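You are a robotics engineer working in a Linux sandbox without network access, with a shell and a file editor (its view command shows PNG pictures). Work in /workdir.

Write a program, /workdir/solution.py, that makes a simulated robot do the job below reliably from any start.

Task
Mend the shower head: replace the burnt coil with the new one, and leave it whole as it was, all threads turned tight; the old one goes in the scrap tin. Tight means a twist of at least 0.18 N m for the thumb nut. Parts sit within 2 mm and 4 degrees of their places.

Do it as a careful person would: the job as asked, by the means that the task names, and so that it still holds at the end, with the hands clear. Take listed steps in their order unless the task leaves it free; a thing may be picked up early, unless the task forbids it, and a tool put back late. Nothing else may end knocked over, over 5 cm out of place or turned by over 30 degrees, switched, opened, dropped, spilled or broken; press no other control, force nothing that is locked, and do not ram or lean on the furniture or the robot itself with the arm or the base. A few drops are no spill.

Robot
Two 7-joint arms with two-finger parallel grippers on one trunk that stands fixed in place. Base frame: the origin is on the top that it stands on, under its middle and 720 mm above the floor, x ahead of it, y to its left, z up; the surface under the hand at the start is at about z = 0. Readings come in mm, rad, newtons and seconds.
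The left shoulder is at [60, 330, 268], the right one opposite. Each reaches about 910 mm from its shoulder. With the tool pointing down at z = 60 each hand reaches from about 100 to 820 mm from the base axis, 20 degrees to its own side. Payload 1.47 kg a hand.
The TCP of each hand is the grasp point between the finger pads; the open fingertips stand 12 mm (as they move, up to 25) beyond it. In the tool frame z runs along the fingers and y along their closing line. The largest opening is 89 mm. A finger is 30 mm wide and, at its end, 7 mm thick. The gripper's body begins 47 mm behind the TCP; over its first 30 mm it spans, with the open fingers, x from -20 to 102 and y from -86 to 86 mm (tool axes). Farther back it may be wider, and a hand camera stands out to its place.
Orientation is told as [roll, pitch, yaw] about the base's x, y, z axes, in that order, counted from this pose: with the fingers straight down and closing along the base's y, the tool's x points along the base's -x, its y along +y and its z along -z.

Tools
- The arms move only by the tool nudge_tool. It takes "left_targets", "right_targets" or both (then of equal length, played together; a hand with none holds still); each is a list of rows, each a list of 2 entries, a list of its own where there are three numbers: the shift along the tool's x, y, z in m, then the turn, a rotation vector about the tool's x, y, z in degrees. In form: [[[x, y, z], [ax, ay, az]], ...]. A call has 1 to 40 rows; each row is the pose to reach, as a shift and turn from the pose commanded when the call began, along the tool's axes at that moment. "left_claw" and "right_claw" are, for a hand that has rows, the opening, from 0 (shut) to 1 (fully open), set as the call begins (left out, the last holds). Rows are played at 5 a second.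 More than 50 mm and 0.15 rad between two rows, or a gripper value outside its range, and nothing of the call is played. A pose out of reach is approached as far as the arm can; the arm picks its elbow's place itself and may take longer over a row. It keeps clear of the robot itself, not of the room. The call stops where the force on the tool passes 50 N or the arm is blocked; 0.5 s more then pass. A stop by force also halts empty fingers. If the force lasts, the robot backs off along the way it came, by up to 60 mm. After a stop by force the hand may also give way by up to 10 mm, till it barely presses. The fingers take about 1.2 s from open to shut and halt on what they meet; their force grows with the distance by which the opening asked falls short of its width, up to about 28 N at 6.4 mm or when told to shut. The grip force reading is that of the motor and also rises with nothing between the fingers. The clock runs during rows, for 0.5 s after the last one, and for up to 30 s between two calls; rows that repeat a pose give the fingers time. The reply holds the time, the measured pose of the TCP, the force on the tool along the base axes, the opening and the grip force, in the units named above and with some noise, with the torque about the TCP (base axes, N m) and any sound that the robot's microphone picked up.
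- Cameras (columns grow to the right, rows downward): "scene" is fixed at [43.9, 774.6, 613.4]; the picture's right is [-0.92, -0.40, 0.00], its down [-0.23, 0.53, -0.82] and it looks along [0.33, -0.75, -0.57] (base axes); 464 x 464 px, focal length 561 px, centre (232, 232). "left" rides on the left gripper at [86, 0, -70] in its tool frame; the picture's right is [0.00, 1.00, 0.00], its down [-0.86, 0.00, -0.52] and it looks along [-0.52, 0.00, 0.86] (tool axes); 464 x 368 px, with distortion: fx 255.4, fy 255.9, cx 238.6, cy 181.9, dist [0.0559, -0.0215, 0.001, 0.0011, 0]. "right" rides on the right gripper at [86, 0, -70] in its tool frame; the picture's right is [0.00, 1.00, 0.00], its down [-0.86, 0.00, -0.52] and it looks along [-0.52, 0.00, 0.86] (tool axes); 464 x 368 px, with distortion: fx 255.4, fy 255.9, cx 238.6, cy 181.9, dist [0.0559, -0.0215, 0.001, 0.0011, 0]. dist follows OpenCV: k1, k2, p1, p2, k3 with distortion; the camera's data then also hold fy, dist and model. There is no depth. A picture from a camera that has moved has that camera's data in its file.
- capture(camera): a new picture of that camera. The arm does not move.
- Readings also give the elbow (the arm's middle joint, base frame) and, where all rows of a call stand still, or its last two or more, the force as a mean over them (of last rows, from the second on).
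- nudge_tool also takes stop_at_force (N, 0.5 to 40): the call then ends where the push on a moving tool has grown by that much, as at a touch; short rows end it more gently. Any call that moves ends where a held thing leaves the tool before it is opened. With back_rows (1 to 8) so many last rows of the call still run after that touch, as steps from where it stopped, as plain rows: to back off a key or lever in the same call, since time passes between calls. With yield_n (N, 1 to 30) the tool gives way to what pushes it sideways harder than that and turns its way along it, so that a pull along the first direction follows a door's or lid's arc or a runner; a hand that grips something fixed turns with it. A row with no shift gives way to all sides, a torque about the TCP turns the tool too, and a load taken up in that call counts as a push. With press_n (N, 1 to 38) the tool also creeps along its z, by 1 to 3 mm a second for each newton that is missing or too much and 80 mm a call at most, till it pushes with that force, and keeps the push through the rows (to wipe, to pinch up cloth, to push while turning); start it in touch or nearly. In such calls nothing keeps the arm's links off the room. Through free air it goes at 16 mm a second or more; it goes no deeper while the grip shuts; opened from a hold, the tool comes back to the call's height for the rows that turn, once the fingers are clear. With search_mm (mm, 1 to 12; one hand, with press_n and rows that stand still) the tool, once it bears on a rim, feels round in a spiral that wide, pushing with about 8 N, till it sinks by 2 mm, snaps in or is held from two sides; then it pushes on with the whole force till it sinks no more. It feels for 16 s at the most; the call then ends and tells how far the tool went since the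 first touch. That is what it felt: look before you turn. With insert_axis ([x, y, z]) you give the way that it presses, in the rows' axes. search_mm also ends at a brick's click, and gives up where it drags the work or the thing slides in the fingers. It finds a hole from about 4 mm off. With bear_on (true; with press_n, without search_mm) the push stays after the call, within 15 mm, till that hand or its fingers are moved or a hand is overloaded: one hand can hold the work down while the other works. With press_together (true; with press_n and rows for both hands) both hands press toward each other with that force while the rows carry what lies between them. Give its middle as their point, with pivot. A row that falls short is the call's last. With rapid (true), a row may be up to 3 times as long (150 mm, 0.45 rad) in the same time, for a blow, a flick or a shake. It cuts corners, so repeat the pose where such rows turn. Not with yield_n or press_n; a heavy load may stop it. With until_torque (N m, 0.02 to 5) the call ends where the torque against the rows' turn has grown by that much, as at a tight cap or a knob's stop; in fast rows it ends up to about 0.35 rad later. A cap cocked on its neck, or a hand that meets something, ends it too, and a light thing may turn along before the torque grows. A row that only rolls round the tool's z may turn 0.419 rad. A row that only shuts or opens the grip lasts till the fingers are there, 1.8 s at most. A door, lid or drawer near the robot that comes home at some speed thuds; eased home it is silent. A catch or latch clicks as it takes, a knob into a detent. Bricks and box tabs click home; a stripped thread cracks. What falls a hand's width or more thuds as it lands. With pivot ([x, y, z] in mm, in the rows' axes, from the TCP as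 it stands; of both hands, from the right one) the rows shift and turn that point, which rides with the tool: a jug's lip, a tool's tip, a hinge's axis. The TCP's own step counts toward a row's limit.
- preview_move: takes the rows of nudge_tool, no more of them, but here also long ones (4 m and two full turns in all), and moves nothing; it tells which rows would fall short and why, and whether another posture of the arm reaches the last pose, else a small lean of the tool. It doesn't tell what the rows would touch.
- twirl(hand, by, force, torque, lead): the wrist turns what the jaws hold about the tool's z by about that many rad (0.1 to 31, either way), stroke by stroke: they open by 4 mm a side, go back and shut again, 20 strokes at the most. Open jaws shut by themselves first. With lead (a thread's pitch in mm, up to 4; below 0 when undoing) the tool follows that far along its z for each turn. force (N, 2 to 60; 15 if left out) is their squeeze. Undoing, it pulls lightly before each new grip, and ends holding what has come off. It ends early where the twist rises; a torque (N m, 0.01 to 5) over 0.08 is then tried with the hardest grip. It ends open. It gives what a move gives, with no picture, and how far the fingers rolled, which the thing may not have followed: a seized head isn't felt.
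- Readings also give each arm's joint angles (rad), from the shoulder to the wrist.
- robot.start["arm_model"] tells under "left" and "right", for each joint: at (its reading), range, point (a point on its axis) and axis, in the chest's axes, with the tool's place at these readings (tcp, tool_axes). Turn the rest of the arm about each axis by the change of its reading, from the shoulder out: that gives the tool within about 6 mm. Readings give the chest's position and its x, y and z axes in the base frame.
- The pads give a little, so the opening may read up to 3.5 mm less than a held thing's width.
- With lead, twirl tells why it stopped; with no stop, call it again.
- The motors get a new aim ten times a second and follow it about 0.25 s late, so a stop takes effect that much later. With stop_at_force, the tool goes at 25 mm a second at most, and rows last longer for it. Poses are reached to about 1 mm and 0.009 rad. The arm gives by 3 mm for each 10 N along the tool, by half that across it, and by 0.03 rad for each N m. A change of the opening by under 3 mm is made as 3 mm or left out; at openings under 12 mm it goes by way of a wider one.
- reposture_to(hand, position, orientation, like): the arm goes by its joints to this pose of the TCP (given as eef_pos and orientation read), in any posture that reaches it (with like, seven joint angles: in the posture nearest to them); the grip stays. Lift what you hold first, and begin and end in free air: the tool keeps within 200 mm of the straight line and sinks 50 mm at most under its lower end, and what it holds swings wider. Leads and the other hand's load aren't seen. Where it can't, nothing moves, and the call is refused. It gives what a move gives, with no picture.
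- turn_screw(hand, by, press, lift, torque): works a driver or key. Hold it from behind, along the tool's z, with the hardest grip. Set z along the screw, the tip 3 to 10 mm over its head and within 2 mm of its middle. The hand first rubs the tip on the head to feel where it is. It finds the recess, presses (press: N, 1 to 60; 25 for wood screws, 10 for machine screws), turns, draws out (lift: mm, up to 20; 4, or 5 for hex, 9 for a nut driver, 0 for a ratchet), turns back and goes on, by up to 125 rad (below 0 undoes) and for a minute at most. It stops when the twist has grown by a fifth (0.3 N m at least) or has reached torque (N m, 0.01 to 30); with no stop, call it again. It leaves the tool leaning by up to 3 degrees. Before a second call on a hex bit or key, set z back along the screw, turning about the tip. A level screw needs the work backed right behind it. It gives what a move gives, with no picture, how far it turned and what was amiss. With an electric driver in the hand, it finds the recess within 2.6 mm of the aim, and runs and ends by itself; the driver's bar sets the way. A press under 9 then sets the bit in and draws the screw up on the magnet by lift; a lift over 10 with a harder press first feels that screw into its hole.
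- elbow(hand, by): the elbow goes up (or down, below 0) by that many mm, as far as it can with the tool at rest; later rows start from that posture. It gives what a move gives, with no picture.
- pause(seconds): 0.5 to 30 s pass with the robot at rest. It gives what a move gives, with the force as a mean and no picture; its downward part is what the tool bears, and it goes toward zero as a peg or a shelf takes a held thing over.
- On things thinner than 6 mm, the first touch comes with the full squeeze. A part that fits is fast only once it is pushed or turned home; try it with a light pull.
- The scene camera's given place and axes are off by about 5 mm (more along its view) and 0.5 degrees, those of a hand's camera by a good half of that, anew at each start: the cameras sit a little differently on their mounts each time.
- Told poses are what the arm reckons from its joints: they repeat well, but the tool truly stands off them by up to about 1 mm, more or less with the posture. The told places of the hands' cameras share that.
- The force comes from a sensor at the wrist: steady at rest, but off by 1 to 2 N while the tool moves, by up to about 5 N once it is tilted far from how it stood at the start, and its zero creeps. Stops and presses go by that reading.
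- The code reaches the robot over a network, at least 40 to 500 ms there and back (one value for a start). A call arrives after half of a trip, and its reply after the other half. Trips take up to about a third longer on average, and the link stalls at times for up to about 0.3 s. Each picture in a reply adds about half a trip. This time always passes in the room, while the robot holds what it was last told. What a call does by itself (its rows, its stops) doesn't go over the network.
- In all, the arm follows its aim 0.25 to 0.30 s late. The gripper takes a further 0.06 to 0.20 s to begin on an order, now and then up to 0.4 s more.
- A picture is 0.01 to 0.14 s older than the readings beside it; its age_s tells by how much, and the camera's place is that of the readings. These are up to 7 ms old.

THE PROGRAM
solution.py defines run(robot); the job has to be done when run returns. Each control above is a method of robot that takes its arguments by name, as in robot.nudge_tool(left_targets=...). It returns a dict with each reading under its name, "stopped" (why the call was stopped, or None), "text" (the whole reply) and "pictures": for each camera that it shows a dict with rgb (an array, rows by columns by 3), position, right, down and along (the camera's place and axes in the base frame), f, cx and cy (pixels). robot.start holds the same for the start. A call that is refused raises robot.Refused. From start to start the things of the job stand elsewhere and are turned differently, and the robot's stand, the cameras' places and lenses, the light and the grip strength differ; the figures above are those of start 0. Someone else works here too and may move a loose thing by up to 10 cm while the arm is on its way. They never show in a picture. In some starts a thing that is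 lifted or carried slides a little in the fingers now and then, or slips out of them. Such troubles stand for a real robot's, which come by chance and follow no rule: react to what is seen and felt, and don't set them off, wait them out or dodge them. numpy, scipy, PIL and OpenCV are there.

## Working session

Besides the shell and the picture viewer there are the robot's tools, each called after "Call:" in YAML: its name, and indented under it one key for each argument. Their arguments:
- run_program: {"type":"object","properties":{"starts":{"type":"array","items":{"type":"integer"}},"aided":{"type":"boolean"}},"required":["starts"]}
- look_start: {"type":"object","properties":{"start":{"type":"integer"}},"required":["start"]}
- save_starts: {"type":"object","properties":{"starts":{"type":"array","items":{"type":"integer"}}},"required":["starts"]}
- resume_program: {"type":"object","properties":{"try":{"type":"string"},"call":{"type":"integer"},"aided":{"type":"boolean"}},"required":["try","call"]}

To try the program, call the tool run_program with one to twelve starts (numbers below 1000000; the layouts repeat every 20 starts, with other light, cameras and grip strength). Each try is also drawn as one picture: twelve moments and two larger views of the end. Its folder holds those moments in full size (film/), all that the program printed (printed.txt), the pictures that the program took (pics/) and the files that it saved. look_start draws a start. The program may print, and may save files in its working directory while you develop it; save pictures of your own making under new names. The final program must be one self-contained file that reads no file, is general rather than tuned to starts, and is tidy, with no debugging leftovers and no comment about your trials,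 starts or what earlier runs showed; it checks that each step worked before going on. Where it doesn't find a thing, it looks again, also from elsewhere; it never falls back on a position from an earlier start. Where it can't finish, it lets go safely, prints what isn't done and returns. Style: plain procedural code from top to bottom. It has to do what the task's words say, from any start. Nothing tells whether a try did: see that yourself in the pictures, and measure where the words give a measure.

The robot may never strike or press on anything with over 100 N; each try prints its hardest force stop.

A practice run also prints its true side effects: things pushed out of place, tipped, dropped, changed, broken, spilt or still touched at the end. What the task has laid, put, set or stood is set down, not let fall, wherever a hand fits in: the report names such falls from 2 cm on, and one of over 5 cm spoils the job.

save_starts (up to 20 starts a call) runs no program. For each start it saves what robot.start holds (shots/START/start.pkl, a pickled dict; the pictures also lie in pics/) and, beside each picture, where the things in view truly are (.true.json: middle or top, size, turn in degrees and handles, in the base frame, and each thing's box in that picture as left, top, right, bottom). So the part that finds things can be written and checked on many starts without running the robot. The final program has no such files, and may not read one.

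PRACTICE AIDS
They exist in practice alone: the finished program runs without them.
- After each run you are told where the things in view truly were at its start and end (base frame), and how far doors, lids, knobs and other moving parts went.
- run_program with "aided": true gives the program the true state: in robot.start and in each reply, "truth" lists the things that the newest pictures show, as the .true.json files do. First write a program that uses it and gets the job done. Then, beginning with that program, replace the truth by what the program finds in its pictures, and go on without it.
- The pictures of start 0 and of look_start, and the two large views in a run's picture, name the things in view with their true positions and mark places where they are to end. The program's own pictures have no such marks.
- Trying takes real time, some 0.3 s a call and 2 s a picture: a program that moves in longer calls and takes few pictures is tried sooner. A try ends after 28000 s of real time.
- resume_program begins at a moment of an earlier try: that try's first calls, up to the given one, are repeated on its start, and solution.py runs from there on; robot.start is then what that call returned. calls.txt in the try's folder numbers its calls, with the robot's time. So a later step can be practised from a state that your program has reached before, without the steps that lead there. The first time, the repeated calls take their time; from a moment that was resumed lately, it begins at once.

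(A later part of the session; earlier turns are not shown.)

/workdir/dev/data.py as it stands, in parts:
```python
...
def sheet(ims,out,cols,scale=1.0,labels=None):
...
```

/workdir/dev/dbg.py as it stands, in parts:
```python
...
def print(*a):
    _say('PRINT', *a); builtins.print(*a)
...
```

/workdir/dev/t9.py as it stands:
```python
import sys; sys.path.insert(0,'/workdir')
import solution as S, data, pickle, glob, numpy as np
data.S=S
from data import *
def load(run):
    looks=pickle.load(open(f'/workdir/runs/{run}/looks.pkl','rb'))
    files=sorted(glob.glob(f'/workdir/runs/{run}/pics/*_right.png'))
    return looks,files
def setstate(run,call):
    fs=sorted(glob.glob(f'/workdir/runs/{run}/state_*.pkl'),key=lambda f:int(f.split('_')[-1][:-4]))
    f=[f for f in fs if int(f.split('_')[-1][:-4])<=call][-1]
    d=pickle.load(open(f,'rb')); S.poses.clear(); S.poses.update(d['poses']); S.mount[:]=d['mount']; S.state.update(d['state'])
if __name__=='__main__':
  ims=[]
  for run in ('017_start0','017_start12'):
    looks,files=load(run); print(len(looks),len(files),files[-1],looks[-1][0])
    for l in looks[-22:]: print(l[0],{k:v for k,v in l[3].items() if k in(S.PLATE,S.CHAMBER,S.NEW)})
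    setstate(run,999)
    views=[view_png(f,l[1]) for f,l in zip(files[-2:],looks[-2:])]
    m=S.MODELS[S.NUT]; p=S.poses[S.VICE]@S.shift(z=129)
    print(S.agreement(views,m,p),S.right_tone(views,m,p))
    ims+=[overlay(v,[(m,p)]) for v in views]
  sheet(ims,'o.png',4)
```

Call:
run_program:
  starts: [60,61,63,65,66,67,68,69,72,73,76,78]
  aided: true

```text
start 60: the program ran to its end; ended at 1156 s after 633 calls; force stops 0; side effects: shower burnt coil was dropped, not set down; picture: runs/029_start60/film.png
truly, at the start (base frame, mm): spray plate middle [225.0, -110.0, 103.0], turned -90.0 degrees; new coil middle [195.0, 52.0, 27.0], turned -32.0 degrees; thumb nut middle [225.0, -110.0, 137.0], turned -90.0 degrees; scrap tin top [230.0, 295.0, 13.0], turned -90.0 degrees; shower head leaflet middle [563.0, 109.0, 133.0], turned -89.0 degrees; shower head body middle [249.0, -140.0, 74.0], turned -90.0 degrees; shower repair board middle [285.0, 60.0, 5.0], turned -90.0 degrees; scrap tin middle [230.0, 295.0, 23.0], turned -90.0 degrees
truly, at the end (base frame, mm): spray plate middle [226.0, -111.0, 103.0], turned -87.0 degrees; thumb nut middle [225.0, -110.0, 137.0], turned -52.0 degrees; burnt coil middle [232.0, 298.0, 31.0], turned -78.0 degrees; scrap tin top [230.0, 295.0, 13.0], turned -90.0 degrees; shower head body middle [249.0, -140.0, 74.0], turned -90.0 degrees; shower repair board middle [285.0, 60.0, 5.0], turned -90.0 degrees; scrap tin middle [230.0, 295.0, 23.0], turned -90.0 degrees
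trying again: the burnt coil slipped out of the fingers (injected)
trying again: the thumb nut is not seen in the head
trying again: the thumb nut slipped out of the fingers
trying again: the thumb nut slipped out of the fingers (injected)
trying again: the thumb nut slipped out of the fingers (injected)
The shower head is mended.
END clock 1156.3 calls 633

start 61: the program ran to its end; ended at 1030 s after 409 calls; force stops 0; side effects: none; picture: runs/029_start61/film.png
truly, at the start (base frame, mm): spray plate middle [225.0, -160.0, 103.0], turned -90.0 degrees; new coil middle [196.0, 55.0, 27.0], turned -76.0 degrees; thumb nut middle [225.0, -160.0, 137.0], turned -90.0 degrees; scrap tin top [230.0, 245.0, 13.0], turned -90.0 degrees; shower head leaflet middle [564.0, 99.0, 133.0], turned -90.0 degrees; shower head body middle [249.0, -190.0, 74.0], turned -90.0 degrees; shower repair board middle [285.0, 10.0, 5.0], turned -90.0 degrees; scrap tin middle [230.0, 245.0, 23.0], turned -90.0 degrees
truly, at the end (base frame, mm): spray plate middle [224.0, -159.0, 103.0], turned -90.0 degrees; thumb nut middle [225.0, -160.0, 137.0], turned 36.0 degrees; burnt coil middle [230.0, 247.0, 31.0], turned -88.0 degrees; scrap tin top [230.0, 245.0, 13.0], turned -90.0 degrees; shower head body middle [249.0, -190.0, 74.0], turned -90.0 degrees; shower repair board middle [285.0, 10.0, 5.0], turned -90.0 degrees
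trying again: the heating chamber slipped out of the fingers (injected)
trying again: the thumb nut slipped out of the fingers (injected)
trying again: the thumb nut slipped out of the fingers (injected)
trying again: the thumb nut slipped out of the fingers (injected)
The shower head is mended.
END clock 1030.3 calls 409

start 63: the program ran to its end; ended at 430 s after 169 calls; force stops 0; side effects: none; picture: runs/029_start63/film.png
truly, at the start (base frame, mm): spray plate middle [225.0, -160.0, 103.0], turned -90.0 degrees; new coil middle [227.0, -18.0, 27.0], turned 77.0 degrees; thumb nut middle [225.0, -160.0, 137.0], turned -90.0 degrees; scrap tin top [230.0, 245.0, 13.0], turned -90.0 degrees; shower head leaflet middle [557.0, 117.0, 133.0], turned -91.0 degrees; shower repair board middle [285.0, 10.0, 5.0], turned -90.0 degrees; shower head body middle [249.0, -190.0, 74.0], turned -90.0 degrees; scrap tin middle [230.0, 245.0, 23.0], turned -90.0 degrees
truly, at the end (base frame, mm): heating chamber middle [313.0, -237.0, 36.0], turned -116.0 degrees; spray plate middle [280.0, 78.0, 35.0], turned -90.0 degrees; new coil middle [227.0, -18.0, 27.0], turned 77.0 degrees; thumb nut middle [344.0, -73.0, 17.0], turned 83.0 degrees; burnt coil middle [225.0, -160.0, 87.0], turned -90.0 degrees; scrap tin top [230.0, 245.0, 13.0], turned -90.0 degrees; shower head body middle [249.0, -190.0, 74.0], turned -90.0 degrees; shower repair board middle [285.0, 10.0, 5.0], turned -90.0 degrees; yellow t-shirt middle [285.0, -532.0, 38.0], its own corners (two of the hem, then the upper outer ends) [[287.0, -605.0, 1.0], [277.0, -544.0, 1.0], [371.0, -477.0, 1.0], [205.0, -586.0, 1.0]], the middle of its top edge [287.0, -452.0,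 12.0], 18% lying open
trying again: the thumb nut slipped out of the fingers (injected)
trying again: the heating chamber slipped out of the fingers (injected)
Stopped: the hand cannot get at the heating chamber. Not done: take the heating chamber off; put the burnt coil in the tin; plug the new coil in; put the heating chamber back; put the spray plate back; screw the thumb nut tight.
END clock 430.1 calls 169

start 65: the program ran to its end; ended at 382 s after 185 calls; force stops 0; side effects: none; picture: runs/029_start65/film.png
truly, at the start (base frame, mm): spray plate middle [225.0, -160.0, 103.0], turned -90.0 degrees; new coil middle [224.0, 24.0, 27.0], turned -54.0 degrees; thumb nut middle [225.0, -160.0, 137.0], turned -90.0 degrees; scrap tin top [230.0, 245.0, 13.0], turned -90.0 degrees; shower repair board middle [285.0, 10.0, 5.0], turned -90.0 degrees; shower head body middle [249.0, -190.0, 74.0], turned -90.0 degrees; shower head leaflet middle [559.0, -63.0, 133.0], turned -92.0 degrees; scrap tin middle [230.0, 245.0, 23.0], turned -90.0 degrees
truly, at the end (base frame, mm): spray plate middle [225.0, -160.0, 103.0], turned -90.0 degrees; new coil middle [224.0, 24.0, 27.0], turned -54.0 degrees; thumb nut middle [447.0, -69.0, 8.0], turned 77.0 degrees; scrap tin top [230.0, 245.0, 13.0], turned -90.0 degrees; shower head body middle [249.0, -190.0, 74.0], turned -90.0 degrees; shower repair board middle [285.0, 10.0, 5.0], turned -90.0 degrees; shower head leaflet middle [559.0, -63.0, 133.0], turned -92.0 degrees
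trying again: the thumb nut slipped out of the fingers (injected)
Stopped: the thumb nut was not found. Not done: take the thumb nut off; take the spray plate off; take the heating chamber off; put the burnt coil in the tin; plug the new coil in; put the heating chamber back; put the spray plate back; screw the thumb nut tight.
END clock 381.8 calls 185

start 66: the program ran to its end; ended at 315 s after 112 calls; force stops 0; side effects: none; picture: runs/029_start66/film.png
truly, at the start (base frame, mm): spray plate middle [225.0, -160.0, 103.0], turned -90.0 degrees; new coil middle [169.0, 118.0, 27.0], turned 137.0 degrees; thumb nut middle [225.0, -160.0, 137.0], turned -90.0 degrees; scrap tin top [230.0, 245.0, 13.0], turned -90.0 degrees; shower head leaflet middle [554.0, -17.0, 133.0], turned -87.0 degrees; shower head body middle [249.0, -190.0, 74.0], turned -90.0 degrees; shower repair board middle [285.0, 10.0, 5.0], turned -90.0 degrees
truly, at the end (base frame, mm): heating chamber middle [225.0, -160.0, 85.0], turned -90.0 degrees; spray plate middle [295.0, 66.0, 35.0], turned 52.0 degrees; new coil middle [169.0, 118.0, 27.0], turned 137.0 degrees; thumb nut middle [343.0, -74.0, 17.0], turned 40.0 degrees; scrap tin top [230.0, 245.0, 13.0], turned -90.0 degrees; shower repair board middle [285.0, 10.0, 5.0], turned -90.0 degrees; scrap tin middle [230.0, 245.0, 23.0], turned -90.0 degrees; shower head leaflet middle [554.0, -17.0, 133.0], turned -87.0 degrees; shower head body middle [249.0, -190.0, 74.0], turned -90.0 degrees
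trying again: the spray plate slipped out of the fingers (injected)
Stopped: the hand cannot get at the spray plate. Not done: take the spray plate off; take the heating chamber off; put the burnt coil in the tin; plug the new coil in; put the heating chamber back; put the spray plate back; screw the thumb nut tight.
END clock 314.6 calls 112

start 67: the program ran to its end; ended at 506 s after 297 calls; force stops 0; side effects: shower burnt coil was dropped, not set down; picture: runs/029_start67/film.png
truly, at the start (base frame, mm): spray plate middle [225.0, -160.0, 103.0], turned -90.0 degrees; new coil middle [165.0, -23.0, 27.0], turned 7.0 degrees; thumb nut middle [225.0, -160.0, 137.0], turned -90.0 degrees; scrap tin top [230.0, 245.0, 13.0], turned -90.0 degrees; shower head leaflet middle [574.0, 10.0, 133.0], turned -91.0 degrees; shower head body middle [249.0, -190.0, 74.0], turned -90.0 degrees; shower repair board middle [285.0, 10.0, 5.0], turned -90.0 degrees; yellow t-shirt middle [285.0, -532.0, 38.0], its own corners (two of the hem, then the upper outer ends) [[287.0, -605.0, 1.0], [277.0, -544.0, 1.0], [371.0, -477.0, 1.0], [205.0, -586.0, 1.0]], the middle of its top edge [287.0, -452.0, 12.0], 18% lying open; scrap tin middle [230.0, 245.0, 23.0], turned -90.0 degrees
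truly, at the end (base frame, mm): heating chamber middle [355.0, -288.0, 35.0], turned -79.0 degrees; spray plate middle [290.0, 56.0, 35.0], turned -90.0 degrees; new coil middle [165.0, -23.0, 27.0], turned 7.0 degrees; thumb nut middle [343.0, -71.0, 17.0], turned 43.0 degrees; burnt coil middle [250.0, -176.0, 83.0], turned 114.0 degrees; shower head body middle [249.0, -190.0, 74.0], turned -90.0 degrees; shower repair board middle [285.0, 10.0, 5.0], turned -90.0 degrees; shower head leaflet middle [574.0, 10.0, 133.0], turned -91.0 degrees
trying again: the heating chamber slipped out of the fingers (injected)
trying again: the burnt coil slipped out of the fingers (injected)
Stopped: the burnt coil was not found. Not done: put the burnt coil in the tin; plug the new coil in; put the heating chamber back; put the spray plate back; screw the thumb nut tight.
END clock 506.0 calls 297

start 68: the program ran to its end; ended at 854 s after 366 calls; force stops 0; side effects: none; picture: runs/029_start68/film.png
truly, at the start (base frame, mm): spray plate middle [225.0, -110.0, 103.0], turned -90.0 degrees; new coil middle [228.0, 50.0, 27.0], turned -175.0 degrees; thumb nut middle [225.0, -110.0, 137.0], turned -90.0 degrees; scrap tin top [255.0, 272.0, 13.0], turned -79.0 degrees; shower head body middle [249.0, -140.0, 74.0], turned -90.0 degrees; shower head leaflet middle [551.0, 56.0, 133.0], turned -88.0 degrees; shower repair board middle [285.0, 60.0, 5.0], turned -90.0 degrees; scrap tin middle [255.0, 272.0, 23.0], turned -79.0 degrees; yellow t-shirt middle [285.0, -482.0, 38.0], its own corners (two of the hem, then the upper outer ends) [[287.0, -555.0, 1.0], [277.0, -494.0, 1.0], [371.0, -427.0, 1.0], [205.0, -536.0, 1.0]], the middle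 of its top edge [287.0, -402.0, 12.0], 18% lying open
truly, at the end (base frame, mm): spray plate middle [225.0, -111.0, 103.0], turned -91.0 degrees; new coil middle [225.0, -110.0, 87.0], turned -90.0 degrees; thumb nut middle [225.0, -110.0, 137.0], turned 18.0 degrees; burnt coil middle [255.0, 272.0, 31.0], turned -88.0 degrees; scrap tin top [255.0, 272.0, 13.0], turned -79.0 degrees; shower head body middle [249.0, -140.0, 74.0], turned -90.0 degrees; shower repair board middle [285.0, 60.0, 5.0], turned -90.0 degrees; shower head leaflet middle [551.0, 56.0, 133.0], turned -88.0 degrees
trying again: the thumb nut slipped out of the fingers (injected)
trying again: the spray plate slipped out of the fingers (injected)
The shower head is mended.
END clock 853.5 calls 366

start 69: the program ran to its end; ended at 925 s after 324 calls; force stops 0; side effects: none; picture: runs/029_start69/film.png
truly, at the start (base frame, mm): spray plate middle [225.0, -160.0, 103.0], turned -90.0 degrees; new coil middle [207.0, -35.0, 27.0], turned 23.0 degrees; thumb nut middle [225.0, -160.0, 137.0], turned -90.0 degrees; scrap tin top [230.0, 245.0, 13.0], turned -90.0 degrees; shower head body middle [249.0, -190.0, 74.0], turned -90.0 degrees; shower repair board middle [285.0, 10.0, 5.0], turned -90.0 degrees; shower head leaflet middle [552.0, -71.0, 133.0], turned -85.0 degrees; scrap tin middle [230.0, 245.0, 23.0], turned -90.0 degrees
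truly, at the end (base frame, mm): spray plate middle [224.0, -160.0, 103.0], turned -91.0 degrees; new coil middle [225.0, -160.0, 87.0], turned 90.0 degrees; thumb nut middle [225.0, -160.0, 137.0], turned -53.0 degrees; burnt coil middle [230.0, 245.0, 31.0], turned 15.0 degrees; scrap tin top [230.0, 245.0, 13.0], turned -90.0 degrees; shower head body middle [249.0, -190.0, 74.0], turned -90.0 degrees; shower repair board middle [285.0, 10.0, 5.0], turned -90.0 degrees; shower head leaflet middle [552.0, -71.0, 133.0], turned -85.0 degrees
trying again: the burnt coil slipped out of the fingers (injected)
The shower head is mended.
END clock 925.3 calls 324

start 72: the program ran to its end; ended at 601 s after 303 calls; force stops 0; side effects: none; picture: runs/029_start72/film.png
truly, at the start (base frame, mm): spray plate middle [225.0, -110.0, 103.0], turned -90.0 degrees; new coil middle [176.0, 126.0, 27.0], turned 66.0 degrees; thumb nut middle [225.0, -110.0, 137.0], turned -90.0 degrees; scrap tin top [210.0, 273.0, 13.0], turned 136.0 degrees; shower head leaflet middle [551.0, 90.0, 133.0], turned -94.0 degrees; shower head body middle [249.0, -140.0, 74.0], turned -90.0 degrees; scrap tin middle [210.0, 273.0, 23.0], turned 136.0 degrees; shower repair board middle [285.0, 60.0, 5.0], turned -90.0 degrees
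truly, at the end (base frame, mm): heating chamber middle [356.0, -237.0, 35.0], turned -86.0 degrees; spray plate middle [302.0, 105.0, 35.0], turned -90.0 degrees; new coil middle [241.0, -78.0, 78.0], turned 52.0 degrees; thumb nut middle [343.0, -20.0, 17.0], turned 45.0 degrees; burnt coil middle [210.0, 273.0, 31.0], turned -88.0 degrees; scrap tin top [210.0, 273.0, 13.0], turned 136.0 degrees; shower head body middle [249.0, -140.0, 74.0], turned -90.0 degrees; shower repair board middle [285.0, 60.0, 5.0], turned -90.0 degrees; shower head leaflet middle [551.0, 90.0, 133.0], turned -94.0 degrees
trying again: the new coil slipped out of the fingers (injected)
Stopped: the new coil was not found. Not done: plug the new coil in; put the heating chamber back; put the spray plate back; screw the thumb nut tight.
END clock 601.0 calls 303

start 73: the program ran to its end; ended at 763 s after 330 calls; force stops 0; side effects: none; picture: runs/029_start73/film.png
truly, at the start (base frame, mm): spray plate middle [225.0, -260.0, 103.0], turned -90.0 degrees; new coil middle [168.0, 0.0, 27.0], turned 135.0 degrees; thumb nut middle [225.0, -260.0, 137.0], turned -90.0 degrees; shower head leaflet middle [546.0, -143.0, 133.0], turned -90.0 degrees; shower repair board middle [285.0, -90.0, 5.0], turned -90.0 degrees; yellow t-shirt middle [285.0, -632.0, 38.0], its own corners (two of the hem, then the upper outer ends) [[287.0, -705.0, 1.0], [277.0, -644.0, 1.0], [371.0, -577.0, 1.0], [205.0, -686.0, 1.0]], the middle of its top edge [287.0, -552.0, 12.0], 18% lying open; shower head body middle [249.0, -290.0, 74.0], turned -90.0 degrees
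truly, at the end (base frame, mm): spray plate middle [225.0, -260.0, 103.0], turned -88.0 degrees; thumb nut middle [225.0, -260.0, 137.0], turned 133.0 degrees; burnt coil middle [188.0, 134.0, 31.0], turned -87.0 degrees; scrap tin top [188.0, 134.0, 13.0], turned 63.0 degrees; shower head body middle [249.0, -290.0, 74.0], turned -90.0 degrees; shower repair board middle [285.0, -90.0, 5.0], turned -90.0 degrees; shower head leaflet middle [546.0, -143.0, 133.0], turned -90.0 degrees
trying again: the spray plate slipped out of the fingers (injected)
The shower head is mended.
END clock 762.9 calls 330

start 76: the program ran to its end; ended at 642 s after 322 calls; force stops 0; side effects: none; picture: runs/029_start76/film.png
truly, at the start (base frame, mm): spray plate middle [225.0, -160.0, 103.0], turned -90.0 degrees; new coil middle [167.0, 107.0, 27.0], turned 132.0 degrees; thumb nut middle [225.0, -160.0, 137.0], turned -90.0 degrees; scrap tin top [213.0, 223.0, 13.0], turned -9.0 degrees; shower head leaflet middle [548.0, 29.0, 133.0], turned -94.0 degrees; shower head body middle [249.0, -190.0, 74.0], turned -90.0 degrees; shower repair board middle [285.0, 10.0, 5.0], turned -90.0 degrees; scrap tin middle [213.0, 223.0, 23.0], turned -9.0 degrees; yellow t-shirt middle [285.0, -532.0, 38.0], its own corners (two of the hem, then the upper outer ends) [[287.0, -605.0, 1.0], [277.0, -544.0, 1.0], [371.0, -477.0, 1.0], [205.0, -586.0, 1.0]], the middle of its top edge [287.0, -452.0, 12.0], 18% lying open
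truly, at the end (base frame, mm): heating chamber middle [355.0, -288.0, 35.0], turned -89.0 degrees; spray plate middle [231.0, 20.0, 35.0], turned -90.0 degrees; new coil middle [249.0, -55.0, 33.0], turned -123.0 degrees; shower head body middle [249.0, -190.0, 74.0], turned -90.0 degrees; shower repair board middle [285.0, 10.0, 5.0], turned -90.0 degrees; shower head leaflet middle [548.0, 29.0, 133.0], turned -94.0 degrees
trying again: the heating chamber slipped out of the fingers (injected)
trying again: the new coil slipped out of the fingers (injected)
Stopped: the new coil was not found. Not done: plug the new coil in; put the heating chamber back; put the spray plate back; screw the thumb nut tight.
END clock 641.8 calls 322

start 78: the program ran to its end; ended at 445 s after 197 calls; force stops 0; side effects: none; picture: runs/029_start78/film.png
truly, at the start (base frame, mm): spray plate middle [275.0, -160.0, 103.0], turned -90.0 degrees; new coil middle [232.0, 111.0, 27.0], turned -56.0 degrees; thumb nut middle [275.0, -160.0, 137.0], turned -90.0 degrees; scrap tin top [274.0, 233.0, 13.0], turned 152.0 degrees; shower head body middle [299.0, -190.0, 74.0], turned -90.0 degrees; scrap tin middle [274.0, 233.0, 23.0], turned 152.0 degrees; shower repair board middle [335.0, 10.0, 5.0], turned -90.0 degrees; shower head leaflet middle [605.0, 12.0, 133.0], turned -92.0 degrees
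truly, at the end (base frame, mm): heating chamber middle [405.0, -288.0, 35.0], turned -90.0 degrees; spray plate middle [293.0, 20.0, 35.0], turned -90.0 degrees; new coil middle [72.0, 54.0, 16.0], turned -87.0 degrees; thumb nut middle [393.0, -71.0, 17.0], turned 40.0 degrees; burnt coil middle [274.0, 233.0, 31.0], turned -88.0 degrees; scrap tin top [274.0, 233.0, 13.0], turned 152.0 degrees; scrap tin middle [274.0, 233.0, 23.0], turned 152.0 degrees; shower repair board middle [335.0, 10.0, 5.0], turned -90.0 degrees; shower head body middle [299.0, -190.0, 74.0], turned -90.0 degrees
trying again: the burnt coil slipped out of the fingers (injected)
trying again: the new coil slipped out of the fingers (injected)
Stopped: the hand cannot get at the new coil. Not done: plug the new coil in; put the heating chamber back; put the spray plate back; screw the thumb nut tight.
END clock 445.0 calls 197
```

```bash
cd /workdir/runs && for s in 60 67 72 76; do echo == $s; tac 029_start$s/log.txt | awk -v s=$s '{print} (s==60 && /INJECT burnt/) || (s!=60 && /INJECT/){exit}' | tac | grep -v "preview" | head -22 | cut -c1-190; done
```

```text
== 60
131  350.8    INJECT burnt coil <[229.6 223.4 164.3] h91.9 t0.5>
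132  350.8    . nudge {'right_claw': np.float64(0.4370786516853932)} [231.2, 297.6, 200.9] F [0.1, 0.2, -0.4] op 38.8  ['heard: thud']
133  354.1  PRINT trying again: the burnt coil slipped out of the fingers (injected)
133  354.1  > recover
135  356.6  > find burnt coil
162  378.3   fit_near [2] burnt coil [392.7  85.2  21.6] = None
162  378.3      truth burnt coil None
169  384.8   fit_near [2] burnt coil [137.6 186.1  21.6] = None
169  384.8      truth burnt coil ([231.0, 267.0, 31.0], -86.0, 0)
185  406.3   fit_near [2] burnt coil [227.5 268.7  22.5] = <[231.2 266.7  13. ] h94.2 t0.0>
185  406.3      truth burnt coil ([231.0, 267.0, 31.0], -86.0, 0) mid [231.2 266.7  31. ] agr 0.56
185  406.3  > grasp burnt coil
188  410.0   follow burnt coil <[231.2 266.3  13. ] h93.4 t0.0> agr 0.56 d [-0.1 -0.4 -0. ] ([231.0, 267.0, 31.0], -86.0, 0)
190  412.8   follow burnt coil <[231.1 266.5  13. ] h93.2 t0.0> agr 0.48 d [-0.1  0.2 -0. ] ([231.0, 267.0, 31.0], -86.0, 0)
192  415.8   follow burnt coil <[230.9 266.8  13. ] h92.9 t0.0> agr 0.47 d [-0.2  0.3 -0. ] ([231.0, 267.0, 31.0], -86.0, 0)
195  418.9   follow burnt coil <[230.9 266.7  13. ] h94.3 t0.0> agr 0.43 d [ 0. -0. -0.] ([231.0, 267.0, 31.0], -86.0, 0)
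195  418.9   inhand burnt coil mid [-0.4 -0.1 21.4] d [-1.2  0.   1. ] rot [-0.1 -1.  -0.2] score 0.50 op 32.9 est [231.  265.5  30. ] ([231.0, 267.0, 31.0], -86.0, 0)
196  420.7  > scrap
196  420.7   > bring [15] 50
200  422.8    inhand burnt coil mid [-1.7 -0.1 22.3] d [ 0.1  0.1 -0. ] rot [ 0.1 -0.   0.2] score 0.59 op 32.9 est [231.8 296.9  80.1] ([231.0, 298.0, 81.0], -78.0, 0)
200  422.8   bring = <[230.9 297.5  13. ] h101.8 t0.0>
201  422.8   follow scrap tin <[230.4 297.4   9. ] h90.0 t0.0> agr 0.74 d [-0.5 -0.   0. ] ([230.0, 295.0, 23.0], -90.0, 0)
== 67
167  373.6    INJECT burnt coil <[ 224.5 -123.2  162.1] h91.1 t0.7>
169  377.8  PRINT trying again: the burnt coil slipped out of the fingers (injected)
169  377.8  > recover
171  380.2  > find burnt coil
183  397.9   fit_near [2] burnt coil [133.1  53.5  21.6] = None
183  397.9      truth burnt coil ([250.0, -176.0, 83.0], 114.0, 103)
189  403.6   fit_near [2] burnt coil [248.6 305.   21.6] = None
189  403.6      truth burnt coil None
195  410.2   fit_near [2] burnt coil [ 118.8 -164.    21.6] = None
195  410.2      truth burnt coil ([250.0, -176.0, 83.0], 114.0, 103)
210  431.3   fit_near [2] burnt coil [ 276.8 -339.8   21.6] = None
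210  431.3      truth burnt coil None
229  439.5   fit_near [2] burnt coil [128.9 237.2  21.6] = None
229  439.5      truth burnt coil None
239  446.4   fit_near [2] burnt coil [132.9 177.2  21.6] = None
239  446.4      truth burnt coil ([250.0, -176.0, 83.0], 114.0, 103)
254  465.1   fit_near [2] burnt coil [226.1 331.2  21.6] = None
254  465.1      truth burnt coil None
290  475.3   see_on_stud burnt coil = None
296  480.5   fit_near [2] burnt coil [ 225. -160.    0.] 45 range(59, 117, 4) = None
296  480.5 PRINT Stopped: the burnt coil was not found. Not done: put the burnt coil in the tin; plug the new coil in; put the heating chamber back; put the spray plate back; screw the thumb
== 72
156  432.6     INJECT new coil <[211.7 -41.9 153.1] h82.2 t0.7>
158  435.9  PRINT trying again: the new coil slipped out of the fingers (injected)
158  435.9  > recover
160  438.7  > find new coil
166  445.9   see_on_stud new coil = None
179  466.6   fit_near [2] new coil [213.8 254.3  21.6] = None
179  466.6      truth new coil ([241.0, -78.0, 78.0], 52.0, 96)
200  480.8   fit_near [2] new coil [393.5  96.1  21.6] = None
200  480.8      truth new coil ([241.0, -78.0, 78.0], 52.0, 96)
245  521.2   fit_near [2] new coil [ 313.2 -289.8   21.6] = None
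245  521.2      truth new coil ([241.0, -78.0, 78.0], 52.0, 96)
260  544.6   fit_near [2] new coil [397.2 107.4  21.6] = None
260  544.6      truth new coil ([241.0, -78.0, 78.0], 52.0, 96)
296  566.1   see_on_stud new coil = None
302  573.7   fit_near [2] new coil [ 225.2 -109.5    0. ] 45 range(59, 117, 4) = None
302  573.7 PRINT Stopped: the new coil was not found. Not done: plug the new coil in; put the heating chamber back; put the spray plate back; screw the thumb nut tight.302  573.7      truth 
== 76
194  458.8     INJECT new coil <[207.9 -83.6 153. ] h102.1 t0.0>
196  461.9  PRINT trying again: the new coil slipped out of the fingers (injected)
196  461.9  > recover
198  464.8  > find new coil
204  471.5   see_on_stud new coil = None
216  492.4   fit_near [2] new coil [257.5 -54.9  22.5] = None
216  492.4      truth new coil ([249.0, -55.0, 33.0], -123.0, 129)
222  500.2   fit_near [2] new coil [272.9 215.1  21.6] = None
222  500.2      truth new coil ([249.0, -55.0, 33.0], -123.0, 129)
228  508.7   fit_near [2] new coil [ 306.  -257.4   21.6] = None
228  508.7      truth new coil ([249.0, -55.0, 33.0], -123.0, 129)
243  534.6   fit_near [2] new coil [269.2 215.1  21.6] = None
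243  534.6      truth new coil ([249.0, -55.0, 33.0], -123.0, 129)
249  542.4   fit_near [2] new coil [261.4 -47.4  21.6] = None
249  542.4      truth new coil ([249.0, -55.0, 33.0], -123.0, 129)
279  571.7   fit_near [2] new coil [265.  -54.9  21.6] = None
279  571.7      truth new coil ([249.0, -55.0, 33.0], -123.0, 129)
285  579.2   fit_near [2] new coil [265.4 211.3  21.6] = None
285  579.2      truth new coil ([249.0, -55.0, 33.0], -123.0, 129)
303  589.3   . nudge {'right_claw': 1.0} [148.8, -403.4, 270.5] F [-0.6, 0.8, -0.1] op 88.8  ["right hand out of reach, approached as far as the arm can: row 8 (row 8: the arm would meet the
304  594.4   fit_near [2] new coil [ 148.4 -403.4   21.6] = None
304  594.4      truth new coil ([249.0, -55.0, 33.0], -123.0, 129)
```

```bash
cd /workdir/runs && awk '$1>=201 && $1<=207' 029_start60/log.txt | cut -c1-220; echo ...; grep -n "INJECT\|PRINT\|twirl -1\|twirl 1\|see_on_stud thumb\|fit_near.*<\|> grasp thumb\|bring =" 029_start60/log.txt | tail -42 | cut -c1-190
```

```text
201  422.8   follow scrap tin <[230.4 297.4   9. ] h90.0 t0.0> agr 0.74 d [-0.5 -0.   0. ] ([230.0, 295.0, 23.0], -90.0, 0)
203  426.3    . nudge {'stop_at_force': 3} [231.3, 298.0, 52.4] F [0.1, 0.3, 0.7] op 32.9 touch 
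203  428.7   lower_to <[230.9 297.5  13. ] h101.8 t0.0> = 0.05
206  431.3   follow burnt coil <[231.7 298.7  13. ] h99.7 t0.0> agr 0.53 d [ 0.4  1.2 -0. ] ([232.0, 298.0, 31.0], -78.0, 0)
206  431.3 > handle new coil plug_in
206  431.3  > grasp new coil
...
184:327  615.1   twirl 1 = the grip shut on nothing
186:330  619.0   twirl 1 = the jaws are shut, and hold nothing
188:336  625.7   twirl 1 = the jaws are shut, and hold nothing
190:338  628.9   twirl 1 = the jaws are shut, and hold nothing
192:340  632.0   twirl 1 = the jaws are shut, and hold nothing
194:344  636.8   twirl 1 = the jaws are shut, and hold nothing
196:346  639.8   twirl 1 = the jaws are shut, and hold nothing
198:348  642.9   twirl 1 = the jaws are shut, and hold nothing
200:351  646.9   twirl 1 = the jaws are shut, and hold nothing
202:354  650.9   twirl 1 = the jaws are shut, and hold nothing
204:356  653.9   twirl 1 = the jaws are shut, and hold nothing
206:359  657.9   twirl 1 = the jaws are shut, and hold nothing
207:369  667.0   see_on_stud thumb nut = None
208:369  667.0  PRINT trying again: the thumb nut is not seen in the head
211:377  675.1   see_on_stud thumb nut = None
218:418  724.5   fit_near [2] thumb nut [269.   96.3  19.3] = <[269.4 105.8  23. ] h-108.5 t88.6>
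220:418  724.5  > grasp thumb nut
229:438  748.2   bring = <[300.5  44.4  23.8] h135.0 t88.7>
233:443  754.7  > grasp thumb nut
242:458  776.6  PRINT trying again: the thumb nut slipped out of the fingers
245:472  794.8   fit_near [2] thumb nut [310.3  40.1  12.2] = <[307.5  44.8  23.6] h-73.8 t88.2>
247:472  794.8  > grasp thumb nut
256:495  821.8   bring = <[300.5  44.4  23.7] h134.2 t87.9>
260:500  828.5  > grasp thumb nut
269:520  857.7   bring = <[293.3  50.7  12.8] h-31.7 t14.9>
273:525  864.4  > grasp thumb nut
281:538  880.0    INJECT thumb nut <[292.8  50.5 113. ] h-31.8 t0.5>
283:540  883.0  PRINT trying again: the thumb nut slipped out of the fingers (injected)
286:554  901.1   fit_near [2] thumb nut [276.6  55.1  12.2] = <[274.7  52.5   9. ] h0.5 t0.0>
288:554  901.1  > grasp thumb nut
296:567  915.5    INJECT thumb nut <[254.6 -11.9 152.8] h0.5 t0.9>
298:569  918.4  PRINT trying again: the thumb nut slipped out of the fingers (injected)
301:583  937.9   fit_near [2] thumb nut [284.1  55.1  12.2] = <[283.3  54.3   9. ] h0.3 t0.0>
303:583  937.9  > grasp thumb nut
312:603  958.5   bring = <[ 225.5 -110.   129. ] h0.0 t0.0>
316:606 1004.4   twirl 1 = 
318:609 1056.1   twirl 1 = 
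320:616 1110.1   twirl 1 = 
322:619 1131.0   twirl 1 = the twist at the wrist rose to the torque asked for
324:625 1148.5   twirl 1 = the twist at the wrist rose to the torque asked for
325:632 1154.7   see_on_stud thumb nut = <[ 225.4 -109.7  128.4] h0.1 t0.0>
326:632 1154.7 PRINT The shower head is mended.
```

```bash
cd /workdir/dev && cat > t15.py <<'EOF'
from t9 import *
from builtins import print
ims=[]
for run,call in (('029_start67',296),('029_start72',302),('029_start76',216)):
    looks,files=load(run)
    idx=[i for i,l in enumerate(looks) if l[0]<=call][-2:]
    off=len(files)-len(looks)
    for i in idx:
        im=cv2.imread(files[i+off])[...,::-1]; ims.append(im[60:330,90:380])
    print(run,off,[looks[i][0] for i in idx],[files[i+off][-14:] for i in idx])
sheet(ims,'o.png',2,1.7)
EOF
python3 t15.py
```

```text
029_start67 1 [293, 296] ['/319_right.png', '/322_right.png']
029_start72 1 [299, 302] ['/328_right.png', '/331_right.png']
029_start76 1 [213, 216] ['/239_right.png', '/242_right.png']
```

View /workdir/dev/o.png

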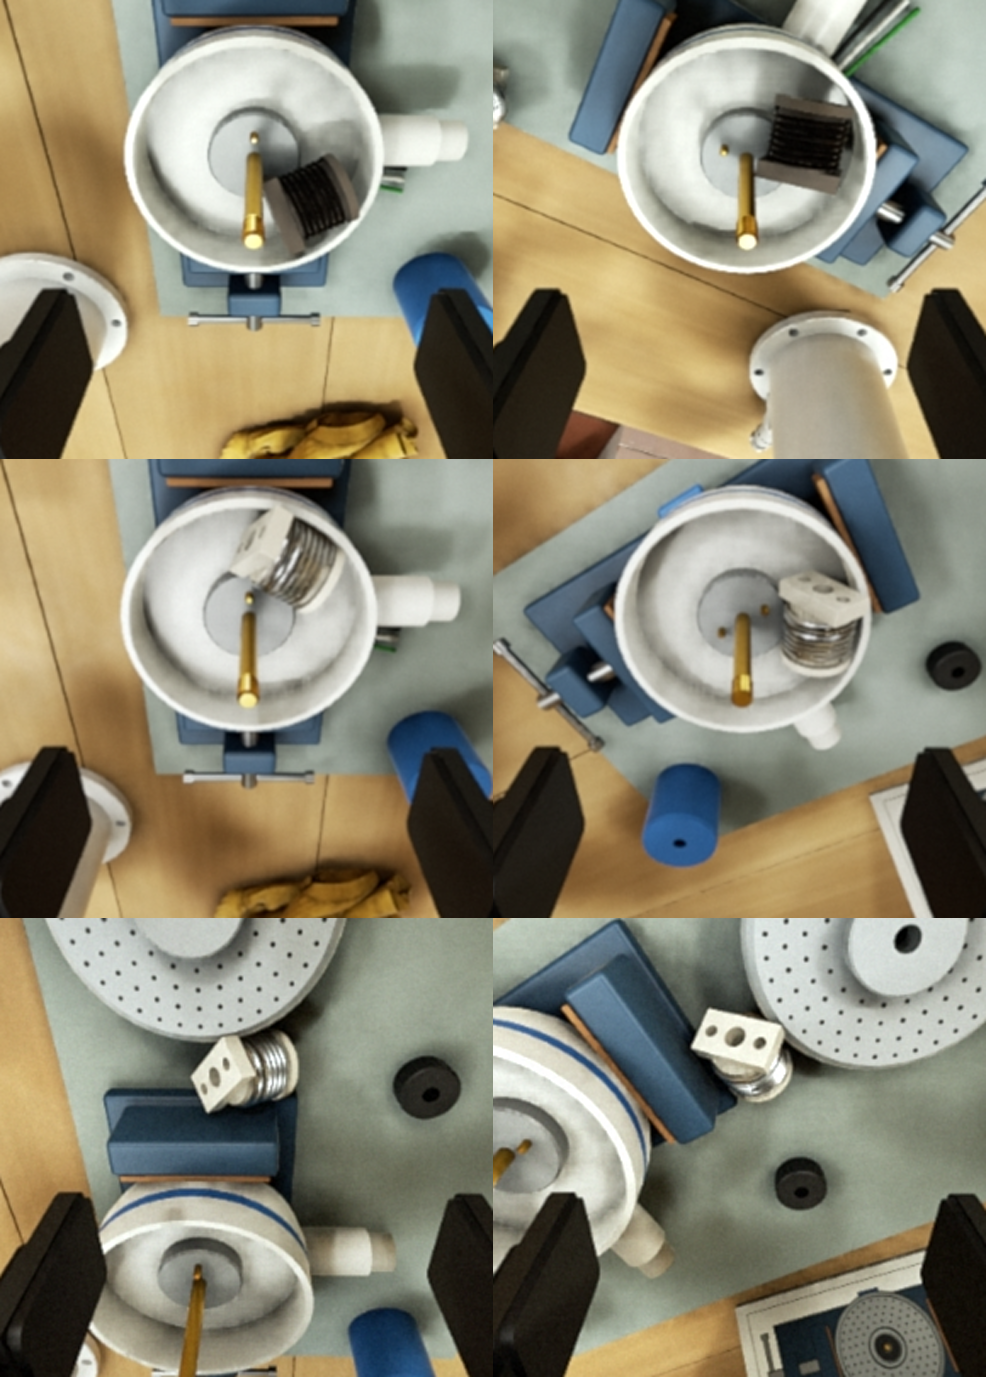

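```bash
cd /workdir/runs && sed -n 166,186p 029_start60/log.txt | cut -c1-420; awk '$1>=320 && $1<=330' 029_start60/joints.txt; sed -n 228,243p 029_start60/log.txt | cut -c1-230
```

```text
295  544.6    . nudge {'press_n': 8, 'search_mm': 5} [224.0, -110.0, 142.8] F [0.9, 0.0, 0.2] op 40.1 stopped in row 10 (right hand): it sank and bears again, or is held from two sides; the co ['the right tool went since the first touch: [-1.9, -1.1, -0.4]']
296  551.1    . nudge {'press_n': 1, 'yield_n': 1} [223.8, -110.2, 143.7] F [-0.2, -0.6, 0.4] op 40.1  
296  553.4   slide_onto_stud = <[ 225.5 -110.    77.9] h0.1 t0.0>
305  561.2   see_on_stud spray plate = <[ 225.9 -109.    77.8] h0.0 t0.0>
305  561.2 > handle thumb nut screw_on
305  561.2  > grasp thumb nut
308  564.0   follow thumb nut <[343.2 -22.    9. ] h-0.4 t0.0> agr 0.70 d [ 0.3  0.8 -0. ] ([343.0, -22.0, 17.0], 29.0, 0)
310  566.8   follow thumb nut <[343.4 -22.    9. ] h-0.4 t0.0> agr 0.66 d [ 0.2 -0.  -0. ] ([343.0, -22.0, 17.0], 29.0, 0)
312  569.6   follow thumb nut <[343.4 -22.    9. ] h-0.4 t0.0> agr 0.55 d [-0. -0. -0.] ([343.0, -22.0, 17.0], 29.0, 0)
314  571.5   follow thumb nut <[343.7 -22.3   9. ] h-0.4 t0.0> agr 0.47 d [ 0.3 -0.3 -0. ] ([343.0, -22.0, 17.0], 29.0, 0)
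314  571.5   inhand thumb nut mid [-1.6  0.  20.9] d [-0.7 -0.   0.9] rot [0.  2.7 0. ] score 0.65 op 30.0 est [343.6 -23.   15.8] ([343.0, -22.0, 17.0], 29.0, 0)
315  573.1  > screw_on
315  573.1   > bring [3] 24.00
319  576.3    inhand thumb nut mid [-2.3 -0.  21.9] d [-1.   0.   0.9] rot [ 0.  0. -0.] score 0.71 op 30.0 est [ 226.  -110.4  159.2] ([226.0, -108.0, 162.0], 29.0, 0)
321  578.4   bring = <[ 225.5 -110.   129. ] h-0.0 t0.0>
326  582.1    . nudge {'stop_at_force': 3} [225.9, -107.8, 166.7] F [-0.2, 0.3, 0.3] op 30.0 touch 
326  584.1   lower_to <[ 225.5 -110.   138. ] h-0.0 t0.0> 4 = -0.90
327  584.1    . twirl {'by': 12.5, 'torque': 0.3} [226.5, -107.1, 175.5] F [-0.2, 0.2, 0.4] op 0.0 the grip shut on nothing ['fingers rolled: 5.236']
327  615.1   twirl 1 = the grip shut on nothing
330  616.9    . twirl {'by': 12.5, 'torque': 0.3} [225.6, -109.9, 163.9] F [-0.5, 0.3, 0.2] op 0.0 the jaws are shut, and hold nothing ['fingers rolled: 0.0']
330  619.0   twirl 1 = the jaws are shut, and hold nothing
  320   225  -108   182    -0     0   -90   164    71  -125   152    51    88   -83
  321   225  -108   183    -0     0   -90   164    71  -125   152    51    88   -83
  322   225  -107   172    -1     1   -90   164    70  -124   153    52    87   -83
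  323   226  -108   171     0     1   -90   165    71  -124   154    52    86   -84
  324   225  -107   171    -0     0   -90   164    71  -123   153    52    87   -84
  325   226  -108   172    -0     0   -90   164    71  -124   153    52    87   -84
  326   226  -108   167    -0     0   -90   164    70  -123   154    53    86   -84
  327   226  -107   176     1     1   -31   172    61  -128   154    46    78  -137
  328   226  -110   164    -0    -0   -37   169    66  -124   155    50    81  -133
  329   226  -110   164     0     0   -37   168    67  -124   155    51    82  -135
  330   226  -110   164     0     0   -37   168    67  -124   155    51    82  -135
435  745.2    inhand thumb nut mid [12.9  0.2 15.3] d [-0.2 -0.1  0.1] rot [ 0.  -0.6 -0.5] score 0.60 op 29.6 est [295.8  49.2  48.2] ([297.0, 48.0, 50.0], -132.0, 91)
438  748.2   bring = <[300.5  44.4  23.8] h135.0 t88.7>
440  749.7    . nudge {'stop_at_force': 3} [286.4, 59.6, 37.3] F [-0.6, 0.5, 0.3] op 29.6 touch 
440  752.1   lower_to <[300.5  44.4  23.8] h135.0 t88.7> = -1.66
443  754.7   follow thumb nut <[301.9  44.1  21.9] h135.7 t88.9> agr 0.63 d [ 0.9 -0.7 -0.2] ([297.0, 48.0, 24.0], -135.0, 90)
443  754.7  > grasp thumb nut
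447  761.5   follow thumb nut <[304.5  40.5  21.8] h134.9 t89.3> agr 0.71 d [ 3.5 -4.2 -0.3] ([297.0, 48.0, 24.0], -135.0, 90)
449  764.5   follow thumb nut <[304.5  40.5  22.6] h134.5 t89.9> agr 0.63 d [-0.  -0.   0.8] ([297.0, 48.0, 24.0], -135.0, 90)
451  767.1   follow thumb nut <[303.5  41.2  23.6] h134.9 t89.4> agr 0.60 d [-0.9  0.7  1. ] ([297.0, 48.0, 24.0], -135.0, 90)
454  770.0   follow thumb nut <[304.   40.9  23.4] h135.9 t88.3> agr 0.55 d [ 0.5 -0.4 -0.2] ([297.0, 48.0, 24.0], -135.0, 90)
454  770.0   inhand thumb nut mid [-14.    0.   24.1] d [ 0.  -0.  -0.1] rot [-0.   0.5 -0.2] score 0.59 op 29.3 est [298.4  46.3  23.7] ([297.0, 48.0, 24.0], -135.0, 90)
455  771.6  > park
455  771.6   > bring [1051] 25
458  774.0    . nudge {} [284.6, 60.5, 83.7] F [-0.3, 0.2, 0.1] op 0.0 stopped in row 6 (right hand): the held thing left the tool; the commanded pose is now the 
458  776.6  PRINT trying again: the thumb nut slipped out of the fingers
458  776.6  > recover
```

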